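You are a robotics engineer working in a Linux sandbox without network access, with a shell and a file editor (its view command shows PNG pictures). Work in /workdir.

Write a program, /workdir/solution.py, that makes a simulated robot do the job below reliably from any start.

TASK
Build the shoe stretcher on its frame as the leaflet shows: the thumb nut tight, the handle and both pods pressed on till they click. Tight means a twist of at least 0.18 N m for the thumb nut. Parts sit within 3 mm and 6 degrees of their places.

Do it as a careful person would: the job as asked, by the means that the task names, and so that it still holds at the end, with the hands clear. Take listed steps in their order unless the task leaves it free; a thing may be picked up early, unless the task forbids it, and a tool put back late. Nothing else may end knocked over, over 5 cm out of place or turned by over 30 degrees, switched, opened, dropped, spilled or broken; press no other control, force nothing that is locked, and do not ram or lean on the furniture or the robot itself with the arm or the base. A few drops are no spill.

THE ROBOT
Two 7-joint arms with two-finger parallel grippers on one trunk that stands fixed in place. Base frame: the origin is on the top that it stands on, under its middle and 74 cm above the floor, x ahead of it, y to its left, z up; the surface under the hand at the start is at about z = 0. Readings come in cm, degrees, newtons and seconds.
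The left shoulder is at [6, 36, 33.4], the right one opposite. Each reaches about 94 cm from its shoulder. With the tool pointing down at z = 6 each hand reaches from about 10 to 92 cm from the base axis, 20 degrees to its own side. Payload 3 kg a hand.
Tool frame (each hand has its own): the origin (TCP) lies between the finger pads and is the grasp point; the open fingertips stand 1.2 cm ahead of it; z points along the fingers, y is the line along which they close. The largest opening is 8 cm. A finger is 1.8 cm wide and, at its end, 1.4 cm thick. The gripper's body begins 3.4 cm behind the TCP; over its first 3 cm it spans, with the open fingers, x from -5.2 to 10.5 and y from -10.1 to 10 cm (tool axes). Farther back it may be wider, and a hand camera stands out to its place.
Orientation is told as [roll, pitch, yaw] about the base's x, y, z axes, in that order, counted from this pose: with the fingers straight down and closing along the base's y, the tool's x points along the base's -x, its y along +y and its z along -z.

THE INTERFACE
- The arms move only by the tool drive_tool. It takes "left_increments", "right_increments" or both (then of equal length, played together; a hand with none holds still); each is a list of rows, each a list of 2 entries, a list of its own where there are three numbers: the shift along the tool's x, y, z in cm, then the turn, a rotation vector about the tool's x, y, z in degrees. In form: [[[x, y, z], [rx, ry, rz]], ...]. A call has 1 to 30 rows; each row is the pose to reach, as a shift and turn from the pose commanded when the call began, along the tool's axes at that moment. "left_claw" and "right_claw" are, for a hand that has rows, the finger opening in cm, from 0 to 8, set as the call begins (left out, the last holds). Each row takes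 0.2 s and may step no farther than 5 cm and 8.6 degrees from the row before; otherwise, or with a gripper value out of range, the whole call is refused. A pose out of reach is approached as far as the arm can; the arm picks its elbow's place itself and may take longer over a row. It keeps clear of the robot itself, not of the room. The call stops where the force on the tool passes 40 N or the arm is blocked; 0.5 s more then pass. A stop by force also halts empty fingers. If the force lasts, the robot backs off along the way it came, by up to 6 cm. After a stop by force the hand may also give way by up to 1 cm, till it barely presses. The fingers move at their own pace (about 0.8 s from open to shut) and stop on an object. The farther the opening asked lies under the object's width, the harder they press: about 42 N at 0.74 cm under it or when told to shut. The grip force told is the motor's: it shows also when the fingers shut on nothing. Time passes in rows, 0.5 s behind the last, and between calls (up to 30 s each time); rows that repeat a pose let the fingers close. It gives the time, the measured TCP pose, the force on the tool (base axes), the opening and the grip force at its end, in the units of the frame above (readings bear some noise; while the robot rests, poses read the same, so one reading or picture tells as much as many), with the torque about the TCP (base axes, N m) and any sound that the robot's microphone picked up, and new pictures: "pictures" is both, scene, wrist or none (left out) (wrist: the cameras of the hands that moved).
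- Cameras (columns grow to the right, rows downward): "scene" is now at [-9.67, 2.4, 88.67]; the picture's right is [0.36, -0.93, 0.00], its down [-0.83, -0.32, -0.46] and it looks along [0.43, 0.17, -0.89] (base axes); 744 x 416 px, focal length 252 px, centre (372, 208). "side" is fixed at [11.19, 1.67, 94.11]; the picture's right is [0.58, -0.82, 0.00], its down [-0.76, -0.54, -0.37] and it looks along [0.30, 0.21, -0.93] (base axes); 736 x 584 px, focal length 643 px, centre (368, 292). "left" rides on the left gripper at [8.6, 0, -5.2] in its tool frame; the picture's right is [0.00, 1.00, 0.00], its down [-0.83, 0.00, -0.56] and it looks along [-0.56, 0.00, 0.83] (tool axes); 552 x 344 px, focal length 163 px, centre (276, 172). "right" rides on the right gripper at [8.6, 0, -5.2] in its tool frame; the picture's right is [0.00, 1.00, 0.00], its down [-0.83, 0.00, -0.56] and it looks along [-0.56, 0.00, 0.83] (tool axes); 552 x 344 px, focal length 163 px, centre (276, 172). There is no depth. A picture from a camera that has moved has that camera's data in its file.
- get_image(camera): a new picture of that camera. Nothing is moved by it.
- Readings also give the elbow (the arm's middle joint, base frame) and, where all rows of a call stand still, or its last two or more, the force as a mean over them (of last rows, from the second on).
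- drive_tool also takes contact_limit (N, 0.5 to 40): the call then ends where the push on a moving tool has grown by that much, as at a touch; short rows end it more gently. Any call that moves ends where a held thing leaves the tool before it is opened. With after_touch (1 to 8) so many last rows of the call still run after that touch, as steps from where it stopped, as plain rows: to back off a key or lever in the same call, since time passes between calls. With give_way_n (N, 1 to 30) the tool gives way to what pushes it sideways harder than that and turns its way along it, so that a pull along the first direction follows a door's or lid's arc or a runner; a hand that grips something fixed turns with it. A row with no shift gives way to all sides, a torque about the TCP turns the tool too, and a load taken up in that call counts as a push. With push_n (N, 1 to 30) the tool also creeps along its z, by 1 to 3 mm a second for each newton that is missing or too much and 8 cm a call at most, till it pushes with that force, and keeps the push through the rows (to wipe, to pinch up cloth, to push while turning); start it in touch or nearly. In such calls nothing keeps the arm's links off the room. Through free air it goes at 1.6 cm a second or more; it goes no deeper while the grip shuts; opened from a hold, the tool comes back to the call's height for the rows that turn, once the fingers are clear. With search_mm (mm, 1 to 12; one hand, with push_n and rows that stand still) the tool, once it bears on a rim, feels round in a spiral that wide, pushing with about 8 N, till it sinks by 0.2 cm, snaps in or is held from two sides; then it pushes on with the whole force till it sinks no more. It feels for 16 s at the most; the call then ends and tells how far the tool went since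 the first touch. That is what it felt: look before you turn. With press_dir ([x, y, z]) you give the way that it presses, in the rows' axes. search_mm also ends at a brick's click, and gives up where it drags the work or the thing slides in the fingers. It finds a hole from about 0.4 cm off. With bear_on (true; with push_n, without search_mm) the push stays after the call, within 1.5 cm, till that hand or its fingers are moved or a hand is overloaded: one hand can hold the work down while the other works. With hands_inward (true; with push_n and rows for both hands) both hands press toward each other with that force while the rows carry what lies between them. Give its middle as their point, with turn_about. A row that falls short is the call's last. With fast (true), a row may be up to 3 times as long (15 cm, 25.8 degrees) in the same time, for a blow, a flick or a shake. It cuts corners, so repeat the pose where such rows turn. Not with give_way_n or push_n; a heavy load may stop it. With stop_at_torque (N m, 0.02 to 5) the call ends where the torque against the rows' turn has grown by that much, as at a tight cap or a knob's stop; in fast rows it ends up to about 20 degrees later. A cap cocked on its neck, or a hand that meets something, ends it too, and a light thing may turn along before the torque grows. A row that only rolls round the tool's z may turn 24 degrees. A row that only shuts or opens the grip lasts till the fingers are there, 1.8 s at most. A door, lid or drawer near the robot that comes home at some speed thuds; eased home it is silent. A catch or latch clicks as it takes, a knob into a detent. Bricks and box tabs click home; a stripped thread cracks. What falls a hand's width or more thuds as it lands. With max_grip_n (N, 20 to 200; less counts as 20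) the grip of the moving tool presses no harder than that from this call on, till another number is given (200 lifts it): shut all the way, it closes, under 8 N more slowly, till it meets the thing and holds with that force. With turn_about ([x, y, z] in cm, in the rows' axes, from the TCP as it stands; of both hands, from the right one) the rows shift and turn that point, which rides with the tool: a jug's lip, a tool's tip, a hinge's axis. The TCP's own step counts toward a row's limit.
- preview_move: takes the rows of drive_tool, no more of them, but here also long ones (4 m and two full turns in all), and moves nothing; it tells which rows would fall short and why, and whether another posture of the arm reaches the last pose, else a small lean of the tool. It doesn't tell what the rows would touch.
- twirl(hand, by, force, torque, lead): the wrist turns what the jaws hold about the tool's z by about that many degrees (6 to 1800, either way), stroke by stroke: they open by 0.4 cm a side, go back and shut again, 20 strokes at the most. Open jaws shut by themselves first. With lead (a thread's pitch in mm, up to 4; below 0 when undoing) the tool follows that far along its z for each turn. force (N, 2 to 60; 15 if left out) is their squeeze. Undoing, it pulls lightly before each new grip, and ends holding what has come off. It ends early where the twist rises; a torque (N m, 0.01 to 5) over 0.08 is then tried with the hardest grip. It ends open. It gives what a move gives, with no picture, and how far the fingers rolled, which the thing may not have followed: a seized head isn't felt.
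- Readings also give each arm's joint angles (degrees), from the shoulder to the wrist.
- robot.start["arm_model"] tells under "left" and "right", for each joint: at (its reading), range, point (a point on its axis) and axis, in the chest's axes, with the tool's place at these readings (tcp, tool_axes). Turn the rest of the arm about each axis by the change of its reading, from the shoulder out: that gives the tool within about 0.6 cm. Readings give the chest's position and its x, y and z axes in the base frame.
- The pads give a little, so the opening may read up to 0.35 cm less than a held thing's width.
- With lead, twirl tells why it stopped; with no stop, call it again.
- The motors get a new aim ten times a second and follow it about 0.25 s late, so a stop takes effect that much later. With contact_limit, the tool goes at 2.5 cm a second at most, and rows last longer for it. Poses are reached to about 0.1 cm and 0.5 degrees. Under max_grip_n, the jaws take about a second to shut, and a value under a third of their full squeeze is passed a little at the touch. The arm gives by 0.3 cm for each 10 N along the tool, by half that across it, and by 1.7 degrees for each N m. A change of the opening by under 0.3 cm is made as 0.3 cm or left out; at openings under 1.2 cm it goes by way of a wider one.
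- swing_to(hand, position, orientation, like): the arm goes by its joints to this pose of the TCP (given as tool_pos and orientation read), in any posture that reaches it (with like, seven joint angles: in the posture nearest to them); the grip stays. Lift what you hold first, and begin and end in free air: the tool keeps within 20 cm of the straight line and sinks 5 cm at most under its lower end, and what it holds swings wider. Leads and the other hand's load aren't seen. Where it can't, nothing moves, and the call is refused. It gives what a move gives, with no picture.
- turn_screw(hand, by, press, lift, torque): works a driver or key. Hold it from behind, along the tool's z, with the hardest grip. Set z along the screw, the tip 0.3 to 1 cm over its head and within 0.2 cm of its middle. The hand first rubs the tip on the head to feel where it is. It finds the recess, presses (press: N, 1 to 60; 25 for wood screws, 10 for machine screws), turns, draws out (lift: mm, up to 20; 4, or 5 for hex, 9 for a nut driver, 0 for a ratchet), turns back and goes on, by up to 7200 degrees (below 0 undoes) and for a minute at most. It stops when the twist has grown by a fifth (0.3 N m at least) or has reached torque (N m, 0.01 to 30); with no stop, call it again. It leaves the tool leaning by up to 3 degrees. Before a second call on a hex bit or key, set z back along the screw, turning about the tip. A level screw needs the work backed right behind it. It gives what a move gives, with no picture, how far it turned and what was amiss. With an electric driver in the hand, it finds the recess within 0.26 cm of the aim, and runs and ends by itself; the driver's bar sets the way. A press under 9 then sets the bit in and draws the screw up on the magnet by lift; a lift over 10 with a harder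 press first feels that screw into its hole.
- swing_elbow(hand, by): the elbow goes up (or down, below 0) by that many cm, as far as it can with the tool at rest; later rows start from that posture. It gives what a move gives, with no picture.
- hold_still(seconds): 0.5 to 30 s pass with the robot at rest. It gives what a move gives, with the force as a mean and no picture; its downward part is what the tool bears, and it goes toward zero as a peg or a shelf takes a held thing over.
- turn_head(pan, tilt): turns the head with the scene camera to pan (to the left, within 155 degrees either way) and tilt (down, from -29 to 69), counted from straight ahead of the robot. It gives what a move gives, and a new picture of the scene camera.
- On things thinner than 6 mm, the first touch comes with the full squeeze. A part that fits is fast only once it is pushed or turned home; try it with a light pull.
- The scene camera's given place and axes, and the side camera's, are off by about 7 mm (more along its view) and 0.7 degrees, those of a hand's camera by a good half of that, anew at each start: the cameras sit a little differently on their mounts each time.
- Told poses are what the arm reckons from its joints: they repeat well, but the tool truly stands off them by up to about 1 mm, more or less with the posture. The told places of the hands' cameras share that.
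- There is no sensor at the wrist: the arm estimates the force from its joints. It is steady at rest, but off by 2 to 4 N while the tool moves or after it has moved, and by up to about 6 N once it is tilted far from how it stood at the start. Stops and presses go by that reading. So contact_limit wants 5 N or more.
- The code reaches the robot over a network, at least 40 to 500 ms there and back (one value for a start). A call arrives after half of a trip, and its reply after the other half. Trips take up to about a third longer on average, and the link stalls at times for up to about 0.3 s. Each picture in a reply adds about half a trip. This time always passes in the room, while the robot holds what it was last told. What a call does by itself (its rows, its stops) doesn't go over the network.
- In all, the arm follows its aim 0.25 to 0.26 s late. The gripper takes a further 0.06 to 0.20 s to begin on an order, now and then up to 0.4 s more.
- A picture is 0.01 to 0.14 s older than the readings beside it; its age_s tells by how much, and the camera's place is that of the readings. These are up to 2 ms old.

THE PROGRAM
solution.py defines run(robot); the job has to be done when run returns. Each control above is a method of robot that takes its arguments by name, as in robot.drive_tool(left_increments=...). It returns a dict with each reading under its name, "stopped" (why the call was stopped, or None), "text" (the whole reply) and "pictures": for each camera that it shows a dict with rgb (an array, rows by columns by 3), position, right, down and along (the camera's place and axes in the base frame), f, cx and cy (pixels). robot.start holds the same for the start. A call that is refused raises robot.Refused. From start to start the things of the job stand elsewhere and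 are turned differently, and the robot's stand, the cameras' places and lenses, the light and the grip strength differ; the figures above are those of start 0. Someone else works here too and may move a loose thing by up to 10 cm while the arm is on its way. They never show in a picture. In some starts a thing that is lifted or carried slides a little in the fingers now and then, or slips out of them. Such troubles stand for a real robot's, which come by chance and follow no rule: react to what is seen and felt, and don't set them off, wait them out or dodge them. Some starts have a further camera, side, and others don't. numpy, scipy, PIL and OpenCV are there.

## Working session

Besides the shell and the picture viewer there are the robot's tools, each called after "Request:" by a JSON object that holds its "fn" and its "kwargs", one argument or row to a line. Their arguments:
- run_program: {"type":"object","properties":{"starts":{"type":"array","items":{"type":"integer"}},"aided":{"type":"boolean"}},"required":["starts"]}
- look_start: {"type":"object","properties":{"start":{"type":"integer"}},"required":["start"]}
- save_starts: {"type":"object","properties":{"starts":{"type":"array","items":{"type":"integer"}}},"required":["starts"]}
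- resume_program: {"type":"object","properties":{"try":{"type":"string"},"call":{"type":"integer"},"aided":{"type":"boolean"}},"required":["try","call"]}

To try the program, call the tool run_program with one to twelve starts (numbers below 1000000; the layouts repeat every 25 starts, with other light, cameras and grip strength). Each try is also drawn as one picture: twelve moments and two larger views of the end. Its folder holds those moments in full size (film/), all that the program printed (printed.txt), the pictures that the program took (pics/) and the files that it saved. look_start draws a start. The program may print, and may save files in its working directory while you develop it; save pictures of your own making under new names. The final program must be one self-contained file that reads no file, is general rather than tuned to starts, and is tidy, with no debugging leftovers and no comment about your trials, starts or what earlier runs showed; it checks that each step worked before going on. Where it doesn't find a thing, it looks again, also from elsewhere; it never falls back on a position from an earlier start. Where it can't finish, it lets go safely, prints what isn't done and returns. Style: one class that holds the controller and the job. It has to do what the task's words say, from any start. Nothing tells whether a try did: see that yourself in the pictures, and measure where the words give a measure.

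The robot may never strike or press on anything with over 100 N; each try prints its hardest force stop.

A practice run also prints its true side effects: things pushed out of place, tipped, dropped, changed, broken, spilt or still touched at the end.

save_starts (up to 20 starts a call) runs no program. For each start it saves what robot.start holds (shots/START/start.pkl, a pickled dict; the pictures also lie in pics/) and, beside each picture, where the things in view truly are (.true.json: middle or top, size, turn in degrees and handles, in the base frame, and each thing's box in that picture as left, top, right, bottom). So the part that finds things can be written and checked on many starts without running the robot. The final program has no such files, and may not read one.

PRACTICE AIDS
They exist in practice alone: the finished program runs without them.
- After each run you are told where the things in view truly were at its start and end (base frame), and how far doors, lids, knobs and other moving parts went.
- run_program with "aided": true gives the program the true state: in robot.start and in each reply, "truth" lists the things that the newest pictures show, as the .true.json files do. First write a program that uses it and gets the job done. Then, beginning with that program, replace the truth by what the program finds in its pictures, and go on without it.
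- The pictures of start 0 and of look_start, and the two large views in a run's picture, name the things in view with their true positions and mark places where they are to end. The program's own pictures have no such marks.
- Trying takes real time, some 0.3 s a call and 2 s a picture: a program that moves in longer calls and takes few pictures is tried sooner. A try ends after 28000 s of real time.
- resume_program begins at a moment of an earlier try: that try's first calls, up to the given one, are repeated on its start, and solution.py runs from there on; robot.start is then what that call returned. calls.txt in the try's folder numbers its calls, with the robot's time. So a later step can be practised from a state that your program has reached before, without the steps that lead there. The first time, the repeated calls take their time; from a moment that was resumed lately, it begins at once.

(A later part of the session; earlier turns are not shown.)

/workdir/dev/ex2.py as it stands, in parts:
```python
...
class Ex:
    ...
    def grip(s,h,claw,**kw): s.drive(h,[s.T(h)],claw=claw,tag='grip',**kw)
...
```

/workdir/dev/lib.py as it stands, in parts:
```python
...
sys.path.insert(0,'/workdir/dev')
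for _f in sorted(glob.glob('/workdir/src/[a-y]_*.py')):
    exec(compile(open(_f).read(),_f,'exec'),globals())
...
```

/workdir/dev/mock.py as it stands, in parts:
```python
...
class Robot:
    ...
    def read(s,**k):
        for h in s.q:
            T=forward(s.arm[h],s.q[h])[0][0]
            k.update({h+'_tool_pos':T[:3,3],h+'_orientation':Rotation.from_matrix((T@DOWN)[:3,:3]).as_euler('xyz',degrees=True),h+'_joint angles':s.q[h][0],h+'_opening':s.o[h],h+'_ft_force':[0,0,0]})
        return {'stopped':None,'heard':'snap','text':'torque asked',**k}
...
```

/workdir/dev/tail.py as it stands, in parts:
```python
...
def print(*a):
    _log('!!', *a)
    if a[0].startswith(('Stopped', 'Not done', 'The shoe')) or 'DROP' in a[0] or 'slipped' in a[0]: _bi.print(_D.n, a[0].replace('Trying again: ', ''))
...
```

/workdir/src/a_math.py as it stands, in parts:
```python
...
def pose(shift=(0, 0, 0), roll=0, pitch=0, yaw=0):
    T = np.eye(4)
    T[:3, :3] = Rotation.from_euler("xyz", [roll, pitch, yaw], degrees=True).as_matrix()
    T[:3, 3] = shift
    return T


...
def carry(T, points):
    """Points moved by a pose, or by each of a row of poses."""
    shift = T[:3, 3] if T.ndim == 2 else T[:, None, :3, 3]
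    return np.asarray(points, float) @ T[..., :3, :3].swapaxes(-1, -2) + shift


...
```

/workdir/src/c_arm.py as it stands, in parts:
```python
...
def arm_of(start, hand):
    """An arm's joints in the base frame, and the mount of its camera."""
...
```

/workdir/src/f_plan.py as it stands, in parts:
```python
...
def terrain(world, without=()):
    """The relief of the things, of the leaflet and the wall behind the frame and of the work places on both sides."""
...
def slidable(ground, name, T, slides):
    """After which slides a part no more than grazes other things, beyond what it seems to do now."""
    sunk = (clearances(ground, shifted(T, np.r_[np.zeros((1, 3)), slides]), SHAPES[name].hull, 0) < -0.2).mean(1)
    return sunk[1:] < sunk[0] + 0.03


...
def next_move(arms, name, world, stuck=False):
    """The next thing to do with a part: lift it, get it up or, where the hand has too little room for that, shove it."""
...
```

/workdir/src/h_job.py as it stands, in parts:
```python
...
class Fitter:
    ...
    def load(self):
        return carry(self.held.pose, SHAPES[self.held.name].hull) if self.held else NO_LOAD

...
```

```bash
cd /workdir; cat src/f_plan.py
```

```text
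# ---------------------------------------------------------------- keeping clear

CELL = 0.25
SPOTS = np.mgrid[-15:95:CELL, -70:115:CELL].transpose(1, 2, 0)
MAST = np.float32(100 * (norm(SPOTS - (1.6, 0.8), axis=2) < 5))
TRUNK = np.maximum(MAST, 42 * (norm(np.abs(SPOTS - (6, 0)) - (0, 36), axis=2) < 7.8))
HOME = {"left": (15, -20, 0, 135, 0, 65, -45), "right": (-15, -20, 0, 135, 0, 65, -45)}
PARKED = {"left": (-25, -33, -30, 142, -17, 68, -45), "right": (-42, -31, 13, 144, 8, 66, -33)}
NO_LOAD = np.zeros((0, 3))

HAND = np.concatenate([skin(faces(rings)[0], 0.9)[0] for rings in (
    box(-2.2, 2.2, -10.2, 10.2, -4.4, -3.4), box(-3.2, 3.2, -10.2, 10.2, -10, -4.4), box(-5.2, -3.2, -1.6, 1.6, -9, -4.4),
    box(3.2, 7.2, -1.6, 1.6, -9, -5), box(7.2, 10.5, -1.6, 1.6, -8, -4.2), lathe([(4.6, -20), (4.6, -10)]))]
    + [np.linspace((x, -y, z), (x, y, z), 17) for x, y, z in
       ((-2.2, 10.2, -3.4), (2.2, 10.2, -3.4), (-3.2, 10.2, -4.4), (3.2, 10.2, -4.4), (-5.2, 1.6, -4.4), (10.5, 1.6, -4.2))])
FINGERS = np.concatenate([np.r_[skin(faces(rings)[0], 0.35)[0], rings[0]] for rings in fingers(0)])


def finger_points(opening):
    return FINGERS + np.outer(np.repeat([-0.5, 0.5], len(FINGERS) // 2), (0, opening, 0))


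def cells(points):
    index = np.clip(np.round((points[..., :2] - SPOTS[0, 0]) / CELL).astype(int), 0, np.subtract(SPOTS.shape[:2], 1))
    return index[..., 0], index[..., 1]


def relief(things, heights=0):
    """A map of heights with some things on it."""
    heights = np.zeros(SPOTS.shape[:2], np.float32) + np.float32(heights)
    for name, T in things.items():
        points = carry(T, SHAPES[name].cloud)
        np.maximum.at(heights, cells(points), np.float32(points[:, 2]))
    return Record(heights=heights, grown={}, for_arm=cv2.dilate(np.maximum(heights, MAST), disc(6)))


def terrain(world, without=()):
    """The relief of the things, of the leaflet and the wall behind the frame and of the work places on both sides."""
    along, across = carry(inv(world["frame"]), np.insert(SPOTS, 2, 0, axis=2))[..., :2].transpose(2, 0, 1)
    leaflets = np.clip(1.4 * (across - 17.7), 0, 27) * (across > 18.2) * ((np.abs(along + 2.2) < 21.5) | (along > 31) | (along < -44))
    leaflets[across > 38] = 100
    neighbours = np.select([along < -56, along < -45, along > 29.5], [7, 1.5, 2.4], 0)
    for name in PARTS.keys() & world.keys():
        centre = carry(world[name], SHAPES[name].centre)
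        if neighbours[cells(centre + np.outer((-1, 1), (0, SHAPES[name].radius, 0)))].any():
            neighbours[norm(SPOTS - centre[:2], axis=2) < SHAPES[name].radius + 2] = 0
    return relief({name: T for name, T in world.items() if name not in without}, np.maximum(leaflets, neighbours))


def disc(radius):
    reach = int(radius / CELL)
    return np.uint8(np.hypot(*np.mgrid[-reach:reach + 1, -reach:reach + 1]) <= reach + 0.3)


def clearances(ground, poses, points, aside):
    """For each pose, how high each of some points that ride with it stays over all that lies within aside of it."""
    if aside not in ground.grown:
        ground.grown[aside] = np.maximum(cv2.dilate(ground.heights, disc(aside)), TRUNK)
    points = carry(poses, points)
    return points[..., 2] - ground.grown[aside][cells(points)]


def headroom(ground, poses, points, aside):
    return clearances(ground, poses, points, aside).min(1)


def cramp(arm, ground, tools, width, opening, allowance=0):
    """A cost for how tightly the hand fits at each tool pose, infinite where it doesn't, and for mishaps at like poses."""
    cost = np.full(len(tools), np.inf)
    wrist = norm(tools[:, :2, 3] - 25 * tools[:, :2, 2] - arm.base, axis=1)
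    rows = np.flatnonzero((tools[:, 2, 2] < -0.15) & (wrist > 24) & (wrist < 79))
    rows = rows[tools[rows, 2, 3] - 3.4 * tools[rows, 2, 2] > 10 * np.abs(tools[rows, 2, 1])]
    tips = np.r_[finger_points(width), finger_points(opening)]
    for price, finger_gap, hand_gap in ((6, 0, 0.25), (3, 0.25, 0.5), (1, 0.25, 1), (0, 0.5, 1.5)):
        rows = rows[headroom(ground, tools[rows], HAND, hand_gap) > 0.15 + hand_gap / 2]
        rows = rows[headroom(ground, tools[rows], tips, finger_gap * (not allowance)) > 0.04 - allowance]
        cost[rows] = price + 8 * np.abs(tools[rows, 2, 1]) + np.maximum(0, np.abs(wrist[rows] - 52) - 22) / 2
    for T in arm.mishaps:
        cost += 3 * np.exp(-(norm(tools[:, :3, 3] - T[:3, 3], axis=1) / 3) ** 2 - (turns_between(T[None], tools)[0] / 25) ** 2)
    return cost


def leeway(arm, ground, joints):
    """For rows of joint angles, about how many cm the arm is from its limits, from itself and from the room."""
    column, limb = arm_balls(arm, joints)
    own = norm(column[:, :, None] - limb[:, None], axis=3) - COLUMN_RADII[:, None] - LIMB_RADII
    room = limb[:, :9, 2] - LIMB_RADII[:9] - ground.for_arm[cells(limb[:, :9])] - 1.5
    limits = np.minimum(joints - arm.low, arm.high - joints) / 4 - 0.4
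    return np.minimum.reduce([own.min((1, 2)), room.min(1), limits.min(1)])


def follow(arm, ground, joints, path):
    """For each posture, the least leeway while the tool follows a path (below zero where it can't) and the last angles."""
    least, joints = np.full(len(joints), 3.0), joints.copy()
    for tool in path:
        rows = np.flatnonzero(least > -1)
        if not len(rows):
            break
        joints[rows], there = inverse(arm, tool, joints[rows], 4)
        least[rows] = np.where(there, np.minimum(least[rows], leeway(arm, ground, joints[rows])), -9)
    return least, joints


def ways(ground, A, B, opening, load=NO_LOAD):
    """Paths from over A to over B that stay as low as the hand and its load allow, the plainest first."""
    yaw = (heading(B @ pose(yaw=90)) - heading(A @ pose(yaw=90)) + 180) % 360 - 180
    tilt = step_of(inv(A) @ pose(yaw=-yaw) @ B)[3:]
    shift = B[:3, 3] - A[:3, 3]
    points = np.r_[HAND, finger_points(opening), load]
    for turn_at, turn in product((None, 0.5, 1, 0), [yaw] + [yaw - np.copysign(360, yaw)] * int(abs(yaw) > 30)):
        corners = np.array([(0, 0), (1, 1)] if turn_at is None else [(0, 0), (turn_at, 0), (turn_at, 1), (1, 1)], float)
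        steps = (np.diff(corners, axis=0) * (norm(shift) / 3, (abs(turn) + norm(tilt)) / 8)).max(1)
        marks = np.r_[0, np.cumsum(steps + 1e-6)]
        at = np.linspace(0, marks[-1], 2 * int(np.ceil(marks[-1])) + 1)
        moved, turned = (np.interp(at, marks, share)[:, None] for share in corners.T)
        path = np.tile(A, (len(at), 1, 1))
        path[:, :3, :3] = (Rotation.from_euler("z", turned * turn, degrees=True).as_matrix() @ A[:3, :3]
                           @ Rotation.from_rotvec(turned * tilt, degrees=True).as_matrix())
        path[:, :3, 3] += moved * shift
        needed = path[:, 2, 3] + np.maximum(0, 0.9 - headroom(ground, path, points, 1.25))
        gaps = np.abs(np.subtract.outer(np.arange(len(at)), np.arange(len(at))))
        path[:, 2, 3] = (needed - 1.2 * np.maximum(gaps - 2, 0)).max(1)
        if path[:, 2, 3].max() < max(A[2, 3], B[2, 3], 25) + 1:
            yield list(path[::2])


def through(*poses):
    """Rows along straight lines through poses, the first left out."""
    return [row for A, B in zip(poses, poses[1:]) for row in line(A, B, 4.5, 8.4)]


def backed(tool, distance=4.5):
    return tool @ pose((0, 0, -distance))


def way_out(arm, ground, tool, load=NO_LOAD):
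    """Rows from a tool pose up into free air, away from the shoulder and the mast where these are near."""
    outward = np.r_[tool[:2, 3] - arm.base, 0]
    top = shifted(at_height(tool, max(tool[2, 3], 25)), unit(outward) * max(0, 38 - norm(outward)))
    top[0, 3] = max(top[0, 3], 32)
    return through(tool, *next(ways(ground, tool, top, 8, load), []), top)


def lookouts(ground, place, yaws):
    """Tool poses from which the camera sees a place well: from over it, and from higher up and farther back."""
    tools = np.array([tool_pose((*place[:2], max(place[2] + 11, 15) + back / 2), yaw=yaw) @ pose((2 + back, 0, 0))
                      for back, yaw in product((0, 10), yaws)])
    return shifted(tools, np.outer(np.clip(2 - headroom(ground, tools, HAND, 1.5), 0, 15), UP))


def arrivals(arm, ground, goal, ahead, hint):
    """Postures in free air that suit going down to a goal and on from there, and how much leeway each of them leaves."""
    joints = np.r_[postures(arm, goal), hint]
    coming, tops = follow(arm, ground, joints, [goal, *way_out(arm, ground, goal)])
    least = np.minimum(coming, follow(arm, ground, joints, ahead)[0]).clip(max=1.5)
    return tops[least > 0], least[least > 0]


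def swings(arm, ground, joints, ends, leeways):
    """Rows of postures that lead through free air to one of the ends, in short steps; the best first."""
    def clear(before, after):
        sweep = np.linspace(before, after, 16)
        return headroom(ground, forward(arm, sweep)[0], HAND, 1.25).min() > 5 and leeway(arm, ground, sweep).min() > -0.5

    for via, end in product(([], [HOME[arm.hand]]), ends[np.argsort(norm(ends - joints, axis=1) / 300 - leeways)]):
        stops = np.array([joints, *via, end])
        if all(map(clear, stops, stops[1:])):
            yield np.concatenate([np.linspace(before, after, 2 + int(np.abs(after - before)[:6].max() / 45))[1:]
                                  for before, after in zip(stops, stops[1:])])


# ---------------------------------------------------------------- choosing a move

STAGING_COST = 4
SHOVING_COST = 6.5


def workable(arm, ground, moves, ways_of):
    """The best of some moves that the arm can make in one go, with its path and the postures that it may begin in."""
    known, best, tried = {}, None, 0

    def usable(tool):
        key = tool.round(2).tobytes()
        if key not in known:
            joints = postures(arm, tool)
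            least = follow(arm, ground, joints, [tool, backed(tool), *way_out(arm, ground, backed(tool))])[0]
            least *= headroom(ground, np.array([backed(tool, 2), backed(tool)]), HAND, 0.25).min() > 0.2
            known[key] = joints[least > 0.3], least[least > 0.3]
        return known[key]

    for move in sorted(moves, key=lambda move: move.cost):
        if move.cost == np.inf or len(known) > 70 or tried > 14 or (best and move.cost > best.cost - 0.5):
            break
        if len(usable(move.take)[0]) and len(usable(move.put)[0]):
            tried += 1
            for way in ways_of(move):
                move.path = through(move.take, *way, move.put, backed(move.put)) + way_out(arm, ground, backed(move.put))
                joints, least = usable(move.take)
                least = np.minimum(least, follow(arm, ground, joints, move.path)[0])
                if least.max() > 0.3:
                    move.cost += 4 * max(0, 1.2 - least.max())
                    move.arm, move.postures = arm, joints[least > 0.3]
                    best = move if not best or move.cost < best.cost else best
                    break
    return best


def carrying(ground, name, run_in):
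    """Gives the ways of a move that lifts a part; run_in leads to its last pose."""
    def ways_of(move):
        before = shifted(move.put, -run_in)
        return ([*way, before] for way in ways(ground, move.take, before, move.grip.width, carry(move.grip.holds, SHAPES[name].hull)))

    return ways_of


def placing_move(arm, name, world, grips, ends, run_in, kind):
    """Takes a part by one of some grips and brings it to one of the poses ends."""
    item, ground, mounting, moves = PARTS[name], terrain(world, [name]), kind == "mount", []
    for grip in grips:
        if grip.firm or not mounting:
            takes, puts = world[name] @ item.alike @ grip.tool, ends @ grip.tool
            take_costs = cramp(arm, ground, takes, grip.width, grip.opening)
            if np.isfinite(take_costs).any():
                put_costs = cramp(arm, ground, puts, grip.width, grip.width + 0.8, grip.proud * mounting)
                costs = grip.cost + take_costs[:, None] + put_costs + turns_between(takes, puts) / 90
                moves += [Record(kind=kind, cost=costs[i, j], grip=grip, take=takes[i], put=puts[j], end=ends[j])
                          for i, j in np.argwhere(np.isfinite(costs))]
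    return workable(arm, ground, moves, carrying(ground, name, run_in))


def seat_of(name, world):
    return world["frame"] @ PARTS[name].seat


def cheapest(moves, good_enough):
    """The best of some moves, or the first that is good enough; they are worked out only as far as needed."""
    best = None
    for move in filter(None, moves):
        best = move if not best or move.cost < best.cost else best
        if best.cost < good_enough:
            break
    return best


def mounting_move(arms, name, world):
    item = PARTS[name]
    ends = raised(seat_of(name, world), item.drop) @ item.alike
    run_in = way_of(name, world) * (item.gate + GATE_GAP + RUN_UP - item.drop)
    return cheapest((placing_move(arm, name, world, item.grips, ends, run_in, "mount") for arm in arms), 2.5)


def roomy_spots(arm, name, world):
    """Places on the table to put a part down, the roomiest near by first."""
    heights = np.maximum(terrain(world, [name]).heights, TRUNK)
    heights[np.abs(SPOTS[..., 1] - world["frame"][1, 3]) > 34] += 1
    low, high = (cv2.distanceTransform(np.uint8(heights < top), cv2.DIST_L2, 5) * CELL for top in (0.1, 4.5))
    merit = (np.minimum(low - SHAPES[name].radius, 5) + np.minimum(high, 14) / 2 - norm(SPOTS - world[name][:2, 3], axis=2) / 12
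             - np.maximum(np.abs(norm(SPOTS - arm.base, axis=2) - 50) - 18, 0) / 2 - np.maximum(18 - SPOTS[..., 0], 0))
    for _ in range(3):
        spot = SPOTS.reshape(-1, 2)[merit.argmax()]
        yield np.r_[spot, 0]
        merit[norm(SPOTS - spot, axis=2) < 12] = -99


def staging_move(arm, arms, name, world, later, grips=None):
    """A move to a roomy place from which the part can be mounted in the later world; its cost counts both."""
    stance = shifted(PARTS[name].stances[-1], -SHAPES[name].centre * (1, 1, 0))
    for spot in roomy_spots(arm, name, world):
        ends = np.array([pose(spot, yaw=yaw) @ stance for yaw in range(0, 360, 20)])
        while len(ends) and (move := placing_move(arm, name, world, grips or PARTS[name].grips, ends, -2 * UP, "stage")):
            if then := mounting_move(arms, name, {**later, name: move.end}):
                move.cost += then.cost + STAGING_COST
                return move
            ends = ends[[apart(end, move.end)[1] > 50 for end in ends]]
    return None


def lean_from(name, T, stance):
    """The angle by which a part leans out of a stance, and the direction that would be up in it."""
    ups = PARTS[name].alike[:, :3, :3] @ stance[2, :3] @ T[:3, :3].T
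    return np.degrees(np.arccos(ups[:, 2].max().clip(-1, 1))), ups[ups[:, 2].argmax()]


def toppled(name, T):
    return lean_from(name, T, PARTS[name].stances[-1])[0] > 20


def release(name, holds, stance):
    """The cost and the pose, over the origin, in which to let go of a held part so that it settles into a stance."""
    shape, best = SHAPES[name], (np.inf, None)
    height = carry(stance, shape.centre)[2]
    for lean in range(-75, 76, 5):
        end = tool_pose((0, 0, 0), pitch=lean) @ holds
        tilt, up = lean_from(name, end, stance)
        if tilt < (33 if height < 3 else 8):
            end, tilt = (levelled(end, up, UP), 0) if tilt < 8 else (end, tilt)
            end = shifted(end, -carry(end, shape.centre))
            tool = end @ inv(holds)
            end = raised(end, -np.r_[carry(end, shape.hull), carry(tool, HAND) - 0.4, carry(tool, FINGERS) - 0.1][:, 2].min())
            cost = (tilt + 40 * max(carry(end, shape.centre)[2] - height, 0)) / 4 + abs(lean) / 45
            best = min(best, (cost, end), key=lambda option: option[0])
    return best


def pinches(name, T):
    """Grips that serve to set a fallen part right. The fingers close level, which turns the part square to them."""
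    spun, alone = T @ PARTS[name].alike, relief({name: T})
    goals = [PARTS[name].stances[-1]] + [stance for stance in FALLEN[name].poses[:1] if lean_from(name, T, stance)[0] > 45]
    for point, axis, width in FALLEN[name].pinches:
        slopes = np.abs(spun[:, 2, axis])
        for lying in spun[slopes < min(slopes.min() + 0.1, 0.75)][:12]:
            across, centre = lying[:3, axis], carry(lying, point)
            squared = levelled(lying @ pose(point), across, unit(across * (1, 1, 0))) @ pose(np.negative(point))
            opening = min(width + 1.4 + 4 * abs(across[2]), 8)
            for lean, yaw, lift in product(range(-50, 51, 10), (-90, 90), (0, 0.35, 0.7, 1)):
                tool = tool_pose(centre + lift * UP, pitch=lean, yaw=np.degrees(np.arctan2(across[1], across[0])) + yaw)
                if headroom(alone, tool[None], np.r_[HAND, finger_points(opening)], 0)[0] > 0:
                    for detour, goal in enumerate(goals):
                        cost, end = release(name, inv(tool) @ squared, goal)
                        if cost < 15:
                            yield Record(tool=inv(T) @ tool, holds=inv(tool) @ squared, width=width, opening=opening, play=0.7,
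                                         end=end, detour=detour, cost=cost + 10 * detour + 2 * lift + 6 * abs(across[2]))


def righting_move(arm, arms, name, world, grips):
    """Turns a part that has fallen over back into its stance, or into a pose from which it can be got up."""
    T, ground = world[name], terrain(world, [name])
    costs = np.array([grip.cost + cramp(arm, ground, (T @ grip.tool)[None], grip.width, grip.opening)[0] / 3 for grip in grips])

    def moves_to(spot):
        for i in np.argsort(costs)[:40]:
            take, ends = T @ grips[i].tool, np.array([pose(spot, yaw=yaw) @ grips[i].end for yaw in range(0, 360, 30)])
            puts = ends @ inv(grips[i].holds)
            totals = costs[i] + cramp(arm, ground, puts, grips[i].width, grips[i].width + 1.2) / 3 + turns_between(take[None], puts)[0] / 90
            yield from (Record(kind="right", cost=cost, grip=grips[i], take=take, put=put, end=end) for cost, put, end in zip(totals, puts, ends))

    for moves in map(list, map(moves_to, roomy_spots(arm, name, world))):
        while move := workable(arm, ground, moves, carrying(ground, name, -2 * UP)):
            if not move.grip.detour or raising_move(arms, name, {**world, name: move.end}):
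                return move
            moves = [other for other in moves if apart(other.end, move.end)[1] > 50]
    return None


def prods(name, T, bearing):
    """Tool poses with the fingertips just behind a part, and their grips. Spread fingers keep it from turning."""
    shape, alone = SHAPES[name], relief({name: T})
    hull, (way, aside, _) = carry(T, shape.hull), pose(yaw=bearing)[:3, :3].T
    length, breadth, height = np.ptp(hull @ np.c_[way, aside, UP], axis=0)
    spread = min(0.35 * breadth, 5)
    for (opening, yaw), lean, share, offset in product(((spread, 0), (spread, 180), *product([0], range(0, 360, 90))), LEANS,
                                                       (0.1, 0.55) if height > 2.5 else (0, 0.28), (0, -0.7, 0.7)):
        tool, tips = tool_pose(carry(T, shape.centre) + offset * aside, pitch=lean, yaw=bearing + yaw) @ pose((0, 0, -1)), finger_points(opening)
        tool = raised(tool, 0.1 + hull[:, 2].min() + share * height - carry(tool, tips)[:, 2].min())
        row = shifted(tool, -np.outer(np.arange(shape.radius + 5, 0, -0.25), way))
        if first := np.argmax(headroom(alone, row, tips, 0.5) < 0.05):
            cost = abs(lean) / 20 + 2 * share + 4 * abs(offset) + min(length / breadth, 4) + (0 if opening else shape.radius / 2)
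            yield row[first - 1], Record(tool=inv(T) @ row[first - 1], opening=opening, cost=cost)


def taking_costs(arms, ground, T, slides, grips, alike):
    """How hard it is to get hold of a part after each of some slides."""
    costs = np.full(len(slides), np.inf)
    for grip, arm in product(sorted(grips, key=lambda grip: grip.cost), arms):
        tools = T @ alike @ grip.tool
        for tool in tools[(tools[:, 2, 2] < -0.5) & (np.abs(tools[:, 2, 1]) < 0.19)]:
            if len(rows := np.flatnonzero(costs > grip.cost + 2)):
                costs[rows] = np.minimum(costs[rows], grip.cost + cramp(arm, ground, shifted(tool, slides[rows]), grip.width, grip.opening))
    return costs


def slidable(ground, name, T, slides):
    """After which slides a part no more than grazes other things, beyond what it seems to do now."""
    sunk = (clearances(ground, shifted(T, np.r_[np.zeros((1, 3)), slides]), SHAPES[name].hull, 0) < -0.2).mean(1)
    return sunk[1:] < sunk[0] + 0.03


def distances_to_room(ground, name, T):
    """For slides of up to 30 cm each way, how far a part then still is from open ground, going round things."""
    slides = np.mgrid[-30:31, -30:31, 0:1].reshape(3, -1).T
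    free = slidable(ground, name, T, slides).reshape(61, 61)
    far = np.float32(99 * (headroom(ground, shifted(T, slides), SHAPES[name].hull[::4], 6) < -0.5)).reshape(61, 61)
    for _ in range(50):
        far = np.where(free, np.minimum(far, cv2.erode(far, None) + 1), 99)
    return far


def shoving_move(arms, name, world, grips, alike):
    """Slides a part that lies on the table to where one of some grips can take it, or else part of the way to open ground.

    At a cost, small loose parts are swept along.
    """
    shape, T, moves = SHAPES[name], world[name], {arm.hand: [] for arm in arms}
    small = [other for other in ("nut", *SOCKETS) if other != name and other in world and not engaged(other, world)]
    whole, ground, swept = terrain(world), terrain(world, [name]), terrain(world, [name, *small])
    far = distances_to_room(swept, name, T)
    for bearing in range(0, 360, 15) if carry(T, shape.hull)[:, 2].min() < 0.65 else ():
        slides = np.outer(np.arange(1, 25), pose(yaw=bearing)[:3, 0])
        slides = slides[:np.cumprod(slidable(swept, name, T, slides)).sum()]
        starts = [(cramp(arm, whole, take[None], grip.opening, grip.opening)[0], arm, take, grip)
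                  for (take, grip), arm in product(prods(name, T, bearing) if len(slides) > 2 else (), arms)]
        starts = [start for start in starts if start[0] < np.inf]
        if not starts:
            continue
        goals = taking_costs(arms, ground, T, slides, grips, alike) + 3 * (headroom(ground, shifted(T, slides), shape.hull, 1.25) < -0.5)
        left = far[tuple(np.round(slides[1:-1, :2] + 30).astype(int).T)]
        goals = np.minimum(np.max([goals[:-2], goals[1:-1], goals[2:]], 0), np.where(left < far[30, 30] - 1.5, 14 + left, np.inf))
        goals += np.arange(len(goals)) / 3 + 8 * (1 - np.cumprod(slidable(ground, name, T, slides))[2:])
        for tight, arm, take, grip in starts if goals.min() < np.inf else ():
            path = shifted(take, slides[:goals.argmin() + 3])
            tights = np.maximum.accumulate(cramp(arm, swept, path, grip.opening, grip.opening).clip(min=tight))[2:]
            costs = SHOVING_COST + grip.cost + goals[:len(tights)] + tights
            k = costs.argmin()
            near = [other for other in small if norm((path[:k + 3] - world[other])[:, :2, 3], axis=1).min() < 2 * shape.radius + 3]
            moves[arm.hand].append(Record(kind="shove", cost=costs[k], grip=grip, take=take, put=path[k + 2],
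                                          end=shifted(T, slides[k + 1]), near=near))
    return cheapest((workable(arm, swept, moves[arm.hand], lambda move: [[]]) for arm in arms), 0)


def lifting_move(arms, name, world, stuck=False):
    """Mounts a part, or first puts it down somewhere better. A part that is stuck on the frame goes back to the table."""
    def moves():
        yield None if stuck else mounting_move(arms, name, world)
        yield from (staging_move(arm, arms, name, world, world) for arm in arms)

    return cheapest(moves(), STAGING_COST + 3)


def raising_move(arms, name, world):
    """Gets a fallen part up: by one of its usual grips if the hand can lie that low, else by setting it right."""
    grips = list(pinches(name, world[name]))
    return lifting_move(arms, name, world) or cheapest((righting_move(arm, arms, name, world, grips) for arm in arms), 0)


def makeshift_move(arms, name, world):
    """Gets a part out of a nook by a grip that is a little askew or off its middle."""
    up, grips = PARTS[name].stances[-1][2, :3], []
    for grip, shift, turn in product(PARTS[name].grips, (-0.35, 0, 0.35), (-5, 0, 5)):
        tool = turned_about(grip.tool[None], np.zeros(3), [turn * up], shift * np.cross(grip.tool[:3, 1], up))[0]
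        grips.append(Record(**{**vars(grip), "tool": tool, "holds": inv(tool), "play": 0.7,
                               "cost": grip.cost + 4 * abs(shift) + abs(turn) / 5}))
    return cheapest((staging_move(arm, arms, name, world, world, grips) for arm in arms), np.inf)


def next_move(arms, name, world, stuck=False):
    """The next thing to do with a part: lift it, get it up or, where the hand has too little room for that, shove it."""
    if toppled(name, world[name]):
        return raising_move(arms, name, world) or shoving_move(arms, name, world, list(pinches(name, world[name]))[::3], UPRIGHT)
    best = lifting_move(arms, name, world, stuck)
    if best and best.cost < SHOVING_COST + 6:
        return best
    shove = shoving_move(arms, name, world, PARTS[name].grips, PARTS[name].alike)
    if best and shove:
        then = lifting_move(arms, name, {**world, name: shove.end})
        return shove if then and then.cost + shove.cost < best.cost + 3 else best
    return best or shove or makeshift_move(arms, name, world)


def early_move(arms, name, world):
    """A move that gets a part out of a place that the parts before it would wall in, if it lies in one."""
    later = {**world, **{other: seat_of(other, world) for other in ORDER[:ORDER.index(name)]}}
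    late = next_move(arms, name, later)
    if late and late.cost < 2.5 * STAGING_COST:
        return None
    early = cheapest((staging_move(arm, arms, name, world, later) for arm in arms), 2.5 * STAGING_COST)
    if not early and not late:
        return shoving_move(arms, name, world, PARTS[name].grips, PARTS[name].alike)
    return early if early and (not late or early.cost < late.cost + 3) else None
```

```bash
cd /workdir; cat src/e_parts.py; cat dev/t_716c.py
```

```text
# ---------------------------------------------------------------- how the parts are held and where they go

def grips(point, width, slack, yaw=0, leans=(0,), rolls=(0,), cost=0, firm=True, proud=0):
    """Tool poses in a part's axes, with the camera on either side; a leaning tool keeps its lowest corner as high.

    Only a firm grip serves for mounting. With the part on its seat, the fingers may reach by proud into the assembly.
    """
    found = []
    for lean, roll, flip in product(leans, rolls, (np.eye(4), FLIP)):
        lift = 0.9 * np.sin(np.radians(abs(lean))) - 1.2 * (1 - np.cos(np.radians(lean)))
        tool = pose(np.add(point, (0, 0, lift)), yaw=yaw) @ pose(roll=roll) @ pose(pitch=lean) @ DOWN @ flip
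        found.append(Record(tool=tool, holds=inv(tool), width=width, opening=min(width + slack, 8), firm=firm, proud=proud,
                            play=0.05 + 0.05 * width if firm else 0.7, cost=cost + abs(lean) / 12 + abs(roll) / 8))
    return found


def spins(step, ends=(0,)):
    return [pose(roll=roll, yaw=yaw) for roll in range(0, 360, step) for yaw in ends]


def part(seat, lead, gate, entry, press, grips, stances, alike=UPRIGHT, way=(0, 0, -1), drop=0, lax=0.9):
    """Seat and way are in the frame's axes; the rest is in the part's own.

    lead: the point that meets a pin or a hole first, at gate before the seat; it has to go in by entry.
    press: the point to press on. drop: how far over its seat it is let go. lax: the angle that it may be off.
    """
    return Record(seat=seat, lead=np.array(lead, float), gate=gate, entry=entry, press=np.array(press, float), grips=grips,
                  stances=np.array(stances), alike=np.array(alike), way=np.array(way, float), drop=drop, lax=lax)


GATE_GAP = 0.35
RUN_UP = 0.6
LEANS = (0, -15, 15, -30, 30, -45, 45)
HALVES = ("left half", "right half")
CLICKING = ("handle", *SOCKETS)


def half_part(side):
    """Only deep grips hold a toe half. They leave no room for a finger at the seat, so it slides down the last of the way."""
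    holds = []
    for x, y, z, width, cost in ((1.2, 1.95, 2, 3.55, 0), (2.8, 1.8, 1.7, 3.35, 1), (-3.6, 1.5, 2.3, 3, 0)):
        holds += grips((x, side * y, z), width, 2, leans=LEANS[:3], cost=cost, firm=x > 0, proud=0.1)
        holds += grips((x, side * y, z), width, 2, leans=LEANS[3:], cost=cost + 1, firm=False)
    return part(pose((6.36, side * 0.42, 1.4)), (-4.44, side * 1.18, 0), 4.9, 0.6, (-6.1, side * 1.3, 4.4), holds, UPRIGHT, drop=2.9)


def pod_part(name, side):
    holds = [grip for cost, proud in ((-1, 0.36), (1, 0.52))
             for grip in grips((-1.15, 0, 0.55), 1.5, 1.3, leans=(-12, -16), cost=cost, proud=proud)]
    for z, cost in ((0.58, 0), (0.85, 2)):
        holds += grips((-0.3, 0, z), 1.5, 1.1, leans=LEANS, cost=cost, firm=False)
        for yaw in range(15, 180, 15):
            holds += grips((-0.15, 0, z), 2, 1.1, yaw, LEANS, cost=cost + 3, firm=False)
    seat = pose(np.add((6.36, side * 0.42, 1.67), SOCKETS[name]), pitch=90)
    return part(seat, (1.16, 0, 0), 0.9, 0.5, (-1.14, 0, 0), holds, [pose((0, 0, 0.8))], spins(10), lax=4)


NUT_ON_TABLE = pose((0, 0, 0.7), pitch=90)
NUT_GRIPS = (grips((0, 0, 1.5), 2.4, 1.2) + grips((0, 0, 1.4), 2.4, 1, leans=LEANS, cost=0.5, firm=False)
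             + grips((0, 0, 1.85), 2.4, 1, leans=(0, -10, 10, -20, 20, -30, 30), cost=2, firm=False))
SPINDLE_GRIPS = (grips((0.6, 0, 0.62), 0.7, 1.8, proud=3) + grips((4.3, 0, 0.95), 1.5, 1.4, leans=LEANS, cost=1)
                 + grips((0.3, 0, 0.62), 0.7, 1.6, leans=LEANS, cost=1) + grips((-2.6, 0, 0.62), 0.7, 1.6, leans=LEANS, cost=5))
HEEL_GRIPS = (grips((1.2, 0, 3.2), 5.3, 2.2, leans=LEANS[:5])
              + [grip for (z, leans), (x, yaw) in product(((4.15, LEANS[:1]), (3.7, LEANS[1:5])), ((1.2, 0), (0.3, 90)))
                 for grip in grips((x, 0, z), 5.2, 2.1, yaw, leans, cost=1.5, firm=not yaw)])
YOKE_GRIPS = (grips((-1.2, 0, 0.8), 4.5, 1.5, leans=LEANS[:3], proud=0.3) + grips((0, 0, 0.85), 3.8, 0.9, 90, cost=1, proud=0.4)
              + grips((-1.2, 0, 0.45), 4.5, 1.2, leans=LEANS[:3], rolls=(-10, 10), firm=False)
              + [grip for x, y, width, yaw in ((-1.2, 0, 4.5, 0), (0, 0, 3.8, 90), (-0.68, -0.33, 4.5, -33), (-0.68, 0.33, 4.5, 33))
                 for lean in LEANS[:5] for grip in grips((x, y, 1.11), width, 1.2, yaw, [lean], cost=4 + abs(3 * y), firm=not (lean or y))])
WHEEL_GRIPS = grips((0, 0, 0.5), 3.6, 1.6, leans=LEANS[:3])
HANDLE_GRIPS = (grips((-0.6, 0, 0.82), 2.3, 1.4, leans=LEANS) + grips((-1.85, 0, 0.3), 2.3, 1.4, leans=LEANS, cost=0.5)
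                + grips((0, 0, 0.82), 4.6, 1.2, 90, LEANS, firm=False))

PARTS = {
    "left half": half_part(1),
    "right half": half_part(-1),
    "spindle": part(pose((-6.53, 0, 3.8)), (4.26, 0, 0), 1.8, 1.1, (1, 0, 0), SPINDLE_GRIPS,
                    [pose((0, 0, 2.65)), pose((0, 0, 0.75), pitch=-2.4)], spins(15), lax=0.6),
    "heel": part(pose((-7.33, 0, 1.4)), (0.05, 0, 0), 4.2, 0.6, (0.05, 0, 4.4), HEEL_GRIPS, UPRIGHT),
    "yoke": part(pose((3.06, 0, 5.95)), (0, 0, -0.15), 1.1, 0.55, (-0.6, 0, 0.15), YOKE_GRIPS,
                 [pose((0, 0, 1.75)), pose((0, 0, 0.15))], drop=0.45, lax=1.5),
    "nut": part(pose((4.12, 0, 6.8), pitch=90), (0.7, 0, 0), 0.83, 0.23, (-0.7, 0, 0),
                [Record(**{**vars(grip), "tool": inv(NUT_ON_TABLE) @ grip.tool, "holds": grip.holds @ NUT_ON_TABLE}) for grip in NUT_GRIPS],
                [NUT_ON_TABLE], spins(15), lax=1.5),
    "wheel": part(pose((-12.38, 0, 3.8)), (0, 0, 0), 3.2, 0.7, (-0.7, 0, 1.3), WHEEL_GRIPS,
                  [pose((0, 0, 3.4)), pose((0, 0, 1.92))], spins(15, (0, 180)), (1, 0, 0), lax=1.5),
    "handle": part(pose((-15.8, 0, 3.8)), (2.33, 0, 0), 1.4, 0.7, (-2.31, 0, 0), HANDLE_GRIPS,
                   [pose((0, 0, 2.58)), pose((0, 0, 1.23))], spins(10), (1, 0, 0), lax=1.5),
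    "white pod": pod_part("white pod", 1),
    "blue pod": pod_part("blue pod", -1),
}
ORDER = list(PARTS)
HOLDERS = {"spindle": ("rest", 0), "handle": ("rest", -13.75), "yoke": ("board", 0), "wheel": ("board", -6.4)}


def fallen(name, turns, *pinches):
    """How a part may lie after a fall (roll and pitch), and how to pinch it then (a point, an axis and the width there).

    A part that can't be set right in one go is first turned into the first of these poses.
    """
    poses = [pose(roll=roll, pitch=pitch) for roll, pitch in turns]
    return Record(poses=[raised(T, -carry(T, SHAPES[name].hull)[:, 2].min()) for T in poses], pinches=pinches)


FALLEN = {
    **{name: fallen(name, [(0, -90), (90 * side, 0), (-128 * side, 7)], ((1.5, 1.85 * side, 1.3), 1, 3.6),
                    ((0.8, 1.7 * side, 1.65), 2, 3.3), ((2.8, 1.6 * side, 1.4), 2, 2.8)) for name, side in zip(HALVES, (1, -1))},
    "spindle": fallen("spindle", [], ((0.6, 0, 0), 1, 0.7)),
    "heel": fallen("heel", [(0, 90), (95, -4), (-95, -4), (180, 0)], ((1, 0, 2.2), 1, 5.3), ((0.2, 0, 2.2), 0, 5.3), ((0.5, 0, 2.2), 2, 4.4)),
    "yoke": fallen("yoke", [], ((-1.2, 0, 0), 1, 4.5), ((0, 0, 0), 0, 3.8)),
    "nut": fallen("nut", [(0, 0), (0, 46), (0, -90)], ((-0.2, 0, 0), 1, 2.4)),
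    "wheel": fallen("wheel", [(0, 90)], ((0, 0, 0), 1, 3.7)),
    "handle": fallen("handle", [(0, 90)], ((0, 0, 0), 1, 2.3)),
    **{name: fallen(name, [(0, -48), (0, -80)], ((-0.3, 0, 0), 1, 1.5)) for name in SOCKETS},
}
exec(open('/workdir/dev/lib.py').read())
exec(open('/workdir/dev/head.py').read())
st=pickle.load(open(sorted(glob.glob('/workdir/shots/*/start.pkl'))[0],'rb'))
arms=[arm_of(st,h) for h in ('left','right')]
W=pickle.load(open('/tmp/b716.pk','rb'))
for w in (W[0],W[3]):
    T=w['nut']; G=list(pinches('nut',T)); ground=terrain(w,['nut'])
    print(T[:3,3],len(G),'detours',Counter(g.detour for g in G))
    rows=[]
    for g in G:
        t=(T@g.tool)[None]
        rows.append((round(float(headroom(ground,t,np.r_[finger_points(g.width),finger_points(g.opening)],0)[0]),2),round(float(headroom(ground,t,HAND,.25)[0]),2),g.detour,round(g.cost,1),ori(t[0]),t[0,:3,3].round(1).tolist(),[cramp(a,ground,t,g.width,g.opening)[0] for a in arms]))
    for r in sorted(rows,key=lambda r:-min(r[0],r[1]))[:8]: print(r)
```

```bash
cd /workdir; export OMP_NUM_THREADS=1; cat dev/head.py | head -20; cat > dev/t_716d.py <<'EOF'
exec(open('/workdir/dev/lib.py').read())
src=''.join(open(f).read() for f in sorted(glob.glob('/workdir/src/[a-y]_*.py')))
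exec(src.replace("if carry(T, shape.hull)[:, 2].min() < 0.65 else ()",""))
import time
st=pickle.load(open(sorted(glob.glob('/workdir/shots/*/start.pkl'))[0],'rb'))
arms=[arm_of(st,h) for h in ('left','right')]
W=pickle.load(open('/tmp/b716.pk','rb'))
for w in (W[0],W[3]):
    T=w['nut']
    print('nut in frame',(inv(w['frame'])@T).round(2))
    t=time.time()
    m=next_move(arms,'nut',w)
    print(time.time()-t, m and (m.kind,m.cost,(inv(w['frame'])@m.take).round(2),(inv(w['frame'])@m.put)[:3,3].round(2),m.grip.opening))
    ground=terrain(w,['nut'])
    for b in range(0,360,30):
        slides=np.outer(np.arange(1,25),pose(yaw=b)[:3,0])
        print(b,np.cumprod(slidable(ground,'nut',T,slides)).sum(),end='; ')
    print()
EOF
python dev/t_716d.py; sed -n 1,60p src/g_see.py
```

```text
exec(open('/workdir/dev/t_plan.py').read().split("if __name__")[0])
def show(m): return m and '%s %s c%.1f take %s %s put %s %s o%.1f'%(m.arm.hand,m.kind,m.cost,m.take[:3,3],ori(m.take),m.put[:3,3],ori(m.put),m.grip.opening)
def world_at(run,n): return [l for l in pickle.load(open('/workdir/runs/%s/looks.pkl'%run,'rb')) if l['n']>=n][0]['world']
nut in frame [[ 0.24  0.12 -0.96  8.25]
 [ 0.52  0.82  0.23 -0.36]
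 [ 0.82 -0.56  0.14  5.06]
 [ 0.    0.    0.    1.  ]]
14.489243268966675 None
0 0; 30 0; 60 0; 90 0; 120 0; 150 0; 180 0; 210 0; 240 1; 270 24; 300 0; 330 0; 
nut in frame [[-0.04  0.66 -0.75 -1.52]
 [ 0.09  0.75  0.66 -0.48]
 [ 1.   -0.04 -0.09  5.4 ]
 [ 0.    0.    0.    1.  ]]
54.82004642486572 ('shove', np.float64(28.330076655406323), array([[-1.  , -0.  ,  0.  , -2.22],
       [-0.  ,  1.  , -0.  ,  3.2 ],
       [-0.  , -0.  , -1.  ,  6.27],
       [ 0.  ,  0.  ,  0.  ,  1.  ]]), array([-2.21, -4.8 ,  6.27]), 0)
0 20; 30 24; 60 2; 90 1; 120 2; 150 24; 180 24; 210 0; 240 0; 270 0; 300 0; 330 1; 

# ---------------------------------------------------------------- telling where the parts are

FOUND = 1.7
STILL_THERE = 1.3
LOOKALIKE_TURNS = {"frame": (180,), "heel": (90, 180, 270), "yoke": range(60, 360, 60), "handle": (180,),
                   **{name: range(30, 360, 30) for name in SOCKETS}}
POD_HEAD = np.array([-0.28, 0, 0])
FACING_BONUS = {"nut": 0.32, "handle": 0.08, **dict.fromkeys(SOCKETS, 0.16)}


def covers_of(world, name, point):
    """The triangles of the other things near a point."""
    return np.concatenate([NOTHING] + [carry(T, SHAPES[other].triangles) for other, T in world.items() if other != name
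                                       and norm(carry(T, SHAPES[other].centre) - point) < SHAPES[other].radius + 14])


def best_views(views, point, count=4):
    ranked = sorted(views, key=lambda view: -worth(view, point))[:count]
    return [view for view in ranked if worth(view, point) > 0] or ranked[:1]


def stance_near(name, T):
    """The way of standing or lying that is like T, or None."""
    for stance, turned in product(PARTS[name].stances, T @ PARTS[name].alike):
        up = turned[:3, :3] @ stance[2, :3]
        if up[2] > np.cos(np.radians(11)) and abs(turned[2, 3] - stance[2, 3]) < 0.4:
            return at_height(levelled(turned, up, UP), stance[2, 3])
    return None


def filled(world, name, margin):
    """A function that tells which points lie under the table top, or inside or within a margin of the things but one."""
    heights = cv2.dilate(relief({other: T for other, T in world.items() if other != name}).heights, disc(margin))
    return lambda points: points[..., 2] < heights[cells(points)] - 0.3


def sighting(name, candidates, views, world, loyalty=0.1):
    """The best fit from candidate poses, and its score: over FOUND where the thing is there, 3 at the very most.

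    The winner is also tried turned round, as it may look alike. A usual stance is likelier than any other, and so, by loyalty,
    is the way round that the part was seen before. A hub, bore or peg that faces the camera fits nearly as well when taken to
    face away, but not the other way round, so that is favoured. A pod's round head fits any way; only fine edges tell its peg.
    """
    shape, taken = SHAPES[name], filled(world, name, 0)

    def fitted(T):
        centre = carry(T, shape.centre)
        near, covers = best_views(views, centre), covers_of(world, name, centre)
        standing = stance_near(name, T) if name in PARTS else T
        spread = (1, 1, 0.5, 15, 15, 20) if standing is None else (1, 1, 0.03, 0.5, 0.5, 20)
        T = refine(shape, T if standing is None else standing, near, covers, spread, (0.5, 0.3, 0.2, 0.15))
        facing = np.mean([max(unit(view.camera[:3, 3] - centre) @ T[:3, 0], 0) for view in near])
        edges = support(shape, T, near, covers)
        score = edges + np.sum(likeness(shape, T[None], near)) - 0.1 * (standing is None) + FACING_BONUS.get(name, 0) * facing
        if name in world and T[:3, 0] @ world[name][:3, 0] < -0.2:
            score -= loyalty
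        if name in SOCKETS and T[2, 0] > 0.3 > world.get(name, UPRIGHT[0])[2, 0]:
            score -= 0.2
        if name in PARTS and not engaged(name, {**world, name: T}):
```

```bash
cd /workdir; ls -t dev | head -12; ls -t runs | head -8; for f in $(ls -t dev/x_*.py | head -2); do echo "== $f"; cat $f; done; cat dev/tail.py | head -80
```

```text
t_716d.py
t_716c.py
x_nut.py
t_drift.py
t_716b.py
t_716.py
nutview.py
t_nook.py
t_617.py
t_617b.py
t_tip2.py
t_podflip.py
047_start716
046_start716
045_start716
044_start718
044_start717
044_start713
044_start715
044_start724
== dev/x_nut.py

class _Biased(Fitter):
    bias = np.zeros(3)
    def aim(s, name, way, aside):
        s.count += 1
        return Fitter.aim(s, name, way, aside + s.bias)
def _main(robot):
    me = _Biased.__new__(_Biased)
    me.robot, me.state = robot, robot.start
    me.arm = Record(hand="left", mount=np.array([[0.00296, -0.82387, -0.56677, 8.60937], [0.99999, 0.00172, 0.00273, 0.04678], [-0.00128, -0.56677, 0.82387, -5.19591], [0.0, 0.0, 0.0, 1.0]])); me.task="nut"; me.fast=set(); me.lost=set(); me.rng=np.random.default_rng(0)
    me.world={"frame":np.array([[-0.0018, 1.0, -0.00035, 36.64376], [-1.0, -0.0018, -2e-05, 19.75648], [-2e-05, 0.00035, 1.0, 6e-05], [0.0, 0.0, 0.0, 1.0]])}; me.mounted=ORDER[:5]
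    for n in me.mounted: me.world[n]=seat_of(n,me.world)
    grip=PARTS["nut"].grips[0]
    me.held=Record(name="nut",grip=grip,pose=grip.holds); me.world["nut"]=me.tool@grip.holds
    me.bias=np.r_[BIAS,0]; me.count=0
    me.start_nut(); _bi.print(me.count,me.state['left_tool_pos'])
    me.world["nut"], me.held = me.tool @ me.held.pose, None
    me.tighten(); me.back_out()
    _bi.print('home', me.home("nut"))
BIAS=(0.16,-0.16)
== dev/x_search.py

class _Feeler(Fitter):
    def insert(s, name, move):
        if name not in s.tested and name != "handle":
            s.tested.add(name)
            item, way = PARTS[name], way_of(name, s.world)
            before = shifted(move.put, -way * (item.gate + GATE_GAP + RUN_UP - item.drop))
            s.travel(before, through(before, move.put))
            inside = item.gate - item.entry
            for k in range(7 if name in SOCKETS else 3):
                a = s.luck.uniform(0, 6.28); r = 0.24 if name in SOCKETS else 0.33
                probe = np.insert((r * np.cos(a), r * np.sin(a)), np.abs(item.way).argmax(), 0)
                aside = s.world["frame"][:3, :3] @ probe
                left = s.aim(name, way, aside)
                first = s.advance(name, way, left - inside, 7, 0.15); t0 = s.tool; left = first; why = ''
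                if first > inside + 0.25:
                    s.push(way, 10, search_mm=4); why = (s.state["stopped"] or '')[30:75]
                    left = lag(name, *s.measure(), way)
                _log('FEEL', name, aside.round(2), 'first %.2f then %.2f' % (first, left), 'went', (s.tool[:3, 3] - t0[:3, 3]).round(2), why)
                if name in s.fast or s.clicks > s.seen: s.seen = s.clicks; break
                s.ease(shifted(s.tool, -way * (item.gate + GATE_GAP + RUN_UP - left)), 15)
        Fitter.insert(s, name, move)
        s.seen = s.clicks
    def finish(s, name):
        Fitter.finish(s, name); s.seen = s.clicks
def _main(robot):
    me = _Feeler(robot)
    me.luck = np.random.default_rng(int(robot.start["pictures"]["left"]["rgb"].sum()))
    me.tested = set(); me.seen = 0
    me.run()


# ======================= development tail (never in the final file)
import pickle as _pk, time as _tm, traceback as _tb, builtins as _bi
np.set_printoptions(precision=2, suppress=True, linewidth=220)
_TN = {'left toe half':'left half','right toe half':'right half','heel block':'heel','cone spindle':'spindle','knurled wheel':'wheel','yoke plate':'yoke','thumb nut':'nut','stretcher handle':'handle','white bunion pod':'white pod','blue bunion pod':'blue pod','stretcher frame':'frame','spindle rest':'rest','fittings board':'board'}
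_D = Record(n=0, clock=0, truth={}, f=None, looks=[], me=None, texts=[])
def _log(*a):
    if _D.f is None: _D.f = open('log.txt', 'w')
    _bi.print('%3d %5.0f' % (_D.n, _D.clock), *a, file=_D.f, flush=True)
def print(*a):
    _log('!!', *a)
    if a[0].startswith(('Stopped', 'Not done', 'The shoe')) or 'DROP' in a[0] or 'slipped' in a[0]: _bi.print(_D.n, a[0].replace('Trying again: ', ''))
def _ori(T): return ','.join('%d' % round(x) for x in Rotation.from_matrix((T @ DOWN)[:3, :3]).as_euler('xyz', degrees=True))
def _tr(name):
    t = _D.truth.get(name)
    return '' if not t else 'TRUE@%d %s' % (t[0], ' '.join(str(v) for k, v in t[1].items() if k in ('centre', 'yaw', 'tilt')))
class _Robot:
    def __init__(s, r): s.r = r; s.start = r.start; s.Refused = r.Refused
    def __getattr__(s, k):
        def f(**kw):
            _D.n += 1
            try: l = getattr(s.r, k)(**kw)
            except s.Refused as e: _log(k, 'REFUSED', str(e)[:200]); raise
            T = l.get('truth') or []
            for t in (T['things'] if isinstance(T, dict) else T):
                if t['name'] in _TN: _D.truth[_TN[t['name']]] = (_D.n, t)
            if 'left_tool_pos' in l:
                _D.clock = l['clock']
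                extra = {a: str(v)[:150] for a, v in l.items() if not (a.startswith(('left_', 'right_', 'chest', 'head', 'stopped in')) or a in ('text', 'pictures', 'truth', 'clock', 'stopped', 'stops so far') or 'joints allow' in a)}
                h = kw.get('hand') or ('right' if 'right_increments' in kw else 'left')
                o = {a: (len(v) if 'incr' in a else np.round(v, 1).tolist() if not isinstance(v, str) else v) for a, v in kw.items() if a not in ('hand', 'position', 'orientation', 'like')}
                _log('  .', h[0].upper(), k[:5], ' '.join('%s=%s' % (a.replace(h + '_', '')[:4], v) for a, v in o.items()), '>', l[h + '_tool_pos'], l[h + '_orientation'], 'F', l[h + '_ft_force'], 'o', l[h + '_opening'], 'q', ' '.join('%d' % x for x in l[h + '_joint angles']), 'STOP ' + l['stopped'][:90] if l['stopped'] else '', extra or '')
                _D.texts.append((_D.n, l['text']))
            return l
        return f
def _wrap(name, after):
    own = hasattr(Fitter, name)
    old = getattr(Fitter, name) if own else globals()[name]
    def new(*a, **k):
        t = _tm.process_time(); r = old(*a, **k); after(r, _tm.process_time() - t, *a, **k); return r
    setattr(Fitter, name, new) if own else globals().__setitem__(name, new)
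def _mv(r, t, chain, name, *a): _log('PLAN', name, r and '%s c%.1f take %s %s put %s %s w%.1f n%d' % (r.arm.hand + ' ' + r.kind, r.cost, r.take[:3, 3], _ori(r.take), r.put[:3, 3], _ori(r.put), r.grip.opening, len(r.path)), '%.1fs' % t)
_wrap('next_move', _mv); _wrap('early_move', _mv)
_wrap('sighting', lambda r, t, name, c, v, w, *a: _log('SEE', name, '%.2f' % r[0], carry(r[1], SHAPES[name].centre), 'hd %.0f up %s' % (heading(r[1]), r[1][2, :3]), len(v), _tr(name)))
_wrap('look', lambda r, t, me: _D.looks.append(dict(n=_D.n, tool=r.tool, opening=me.opening, mount=me.arm.mount, hand=me.arm.hand, world=dict(me.world), held=me.held and dict(vars(me.held)), truth={k: v[1] for k, v in _D.truth.items() if v[0] == _D.n})))
def _meas(r, t, me):
    T, seat = r; n = me.held.name; way = way_of(n, me.world); L = PARTS[n].lead; miss = carry(seat, L) - carry(T, L)
    fr = carry(seat, L) - carry(nearest_seat(n, T, me.world['frame']), L)
    _log('MEAS', n, 's%.2f' % me.held.support, 'slid', step_of(me.held.pose @ me.held.grip.tool).round(2), 'miss', miss, step_of(seat @ inv(T))[3:].round(1), 'fr', fr, 'c', carry(T, SHAPES[n].centre), _tr(n))
_wrap('measure', _meas)
_wrap('seated_seen', lambda r, t, name, seat, w, v: _log('SEAT', name, 's%.2f' % r[0], 'off', carry(r[1], PARTS[name].lead) - carry(seat, PARTS[name].lead), step_of(r[1] @ inv(seat))[3:].round(1), _tr(name)))
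_run = run
def run(robot):
    try: (_main if '_main' in globals() else _run)(_Robot(robot))
    except Exception: _log(_tb.format_exc()); _bi.print(_tb.format_exc()[-120:])
    finally:
        _log('END cpu %.0f' % _tm.process_time()); _pk.dump(_D.looks, open('looks.pkl', 'wb')); _pk.dump(_D.texts, open('texts.pkl', 'wb'))
```

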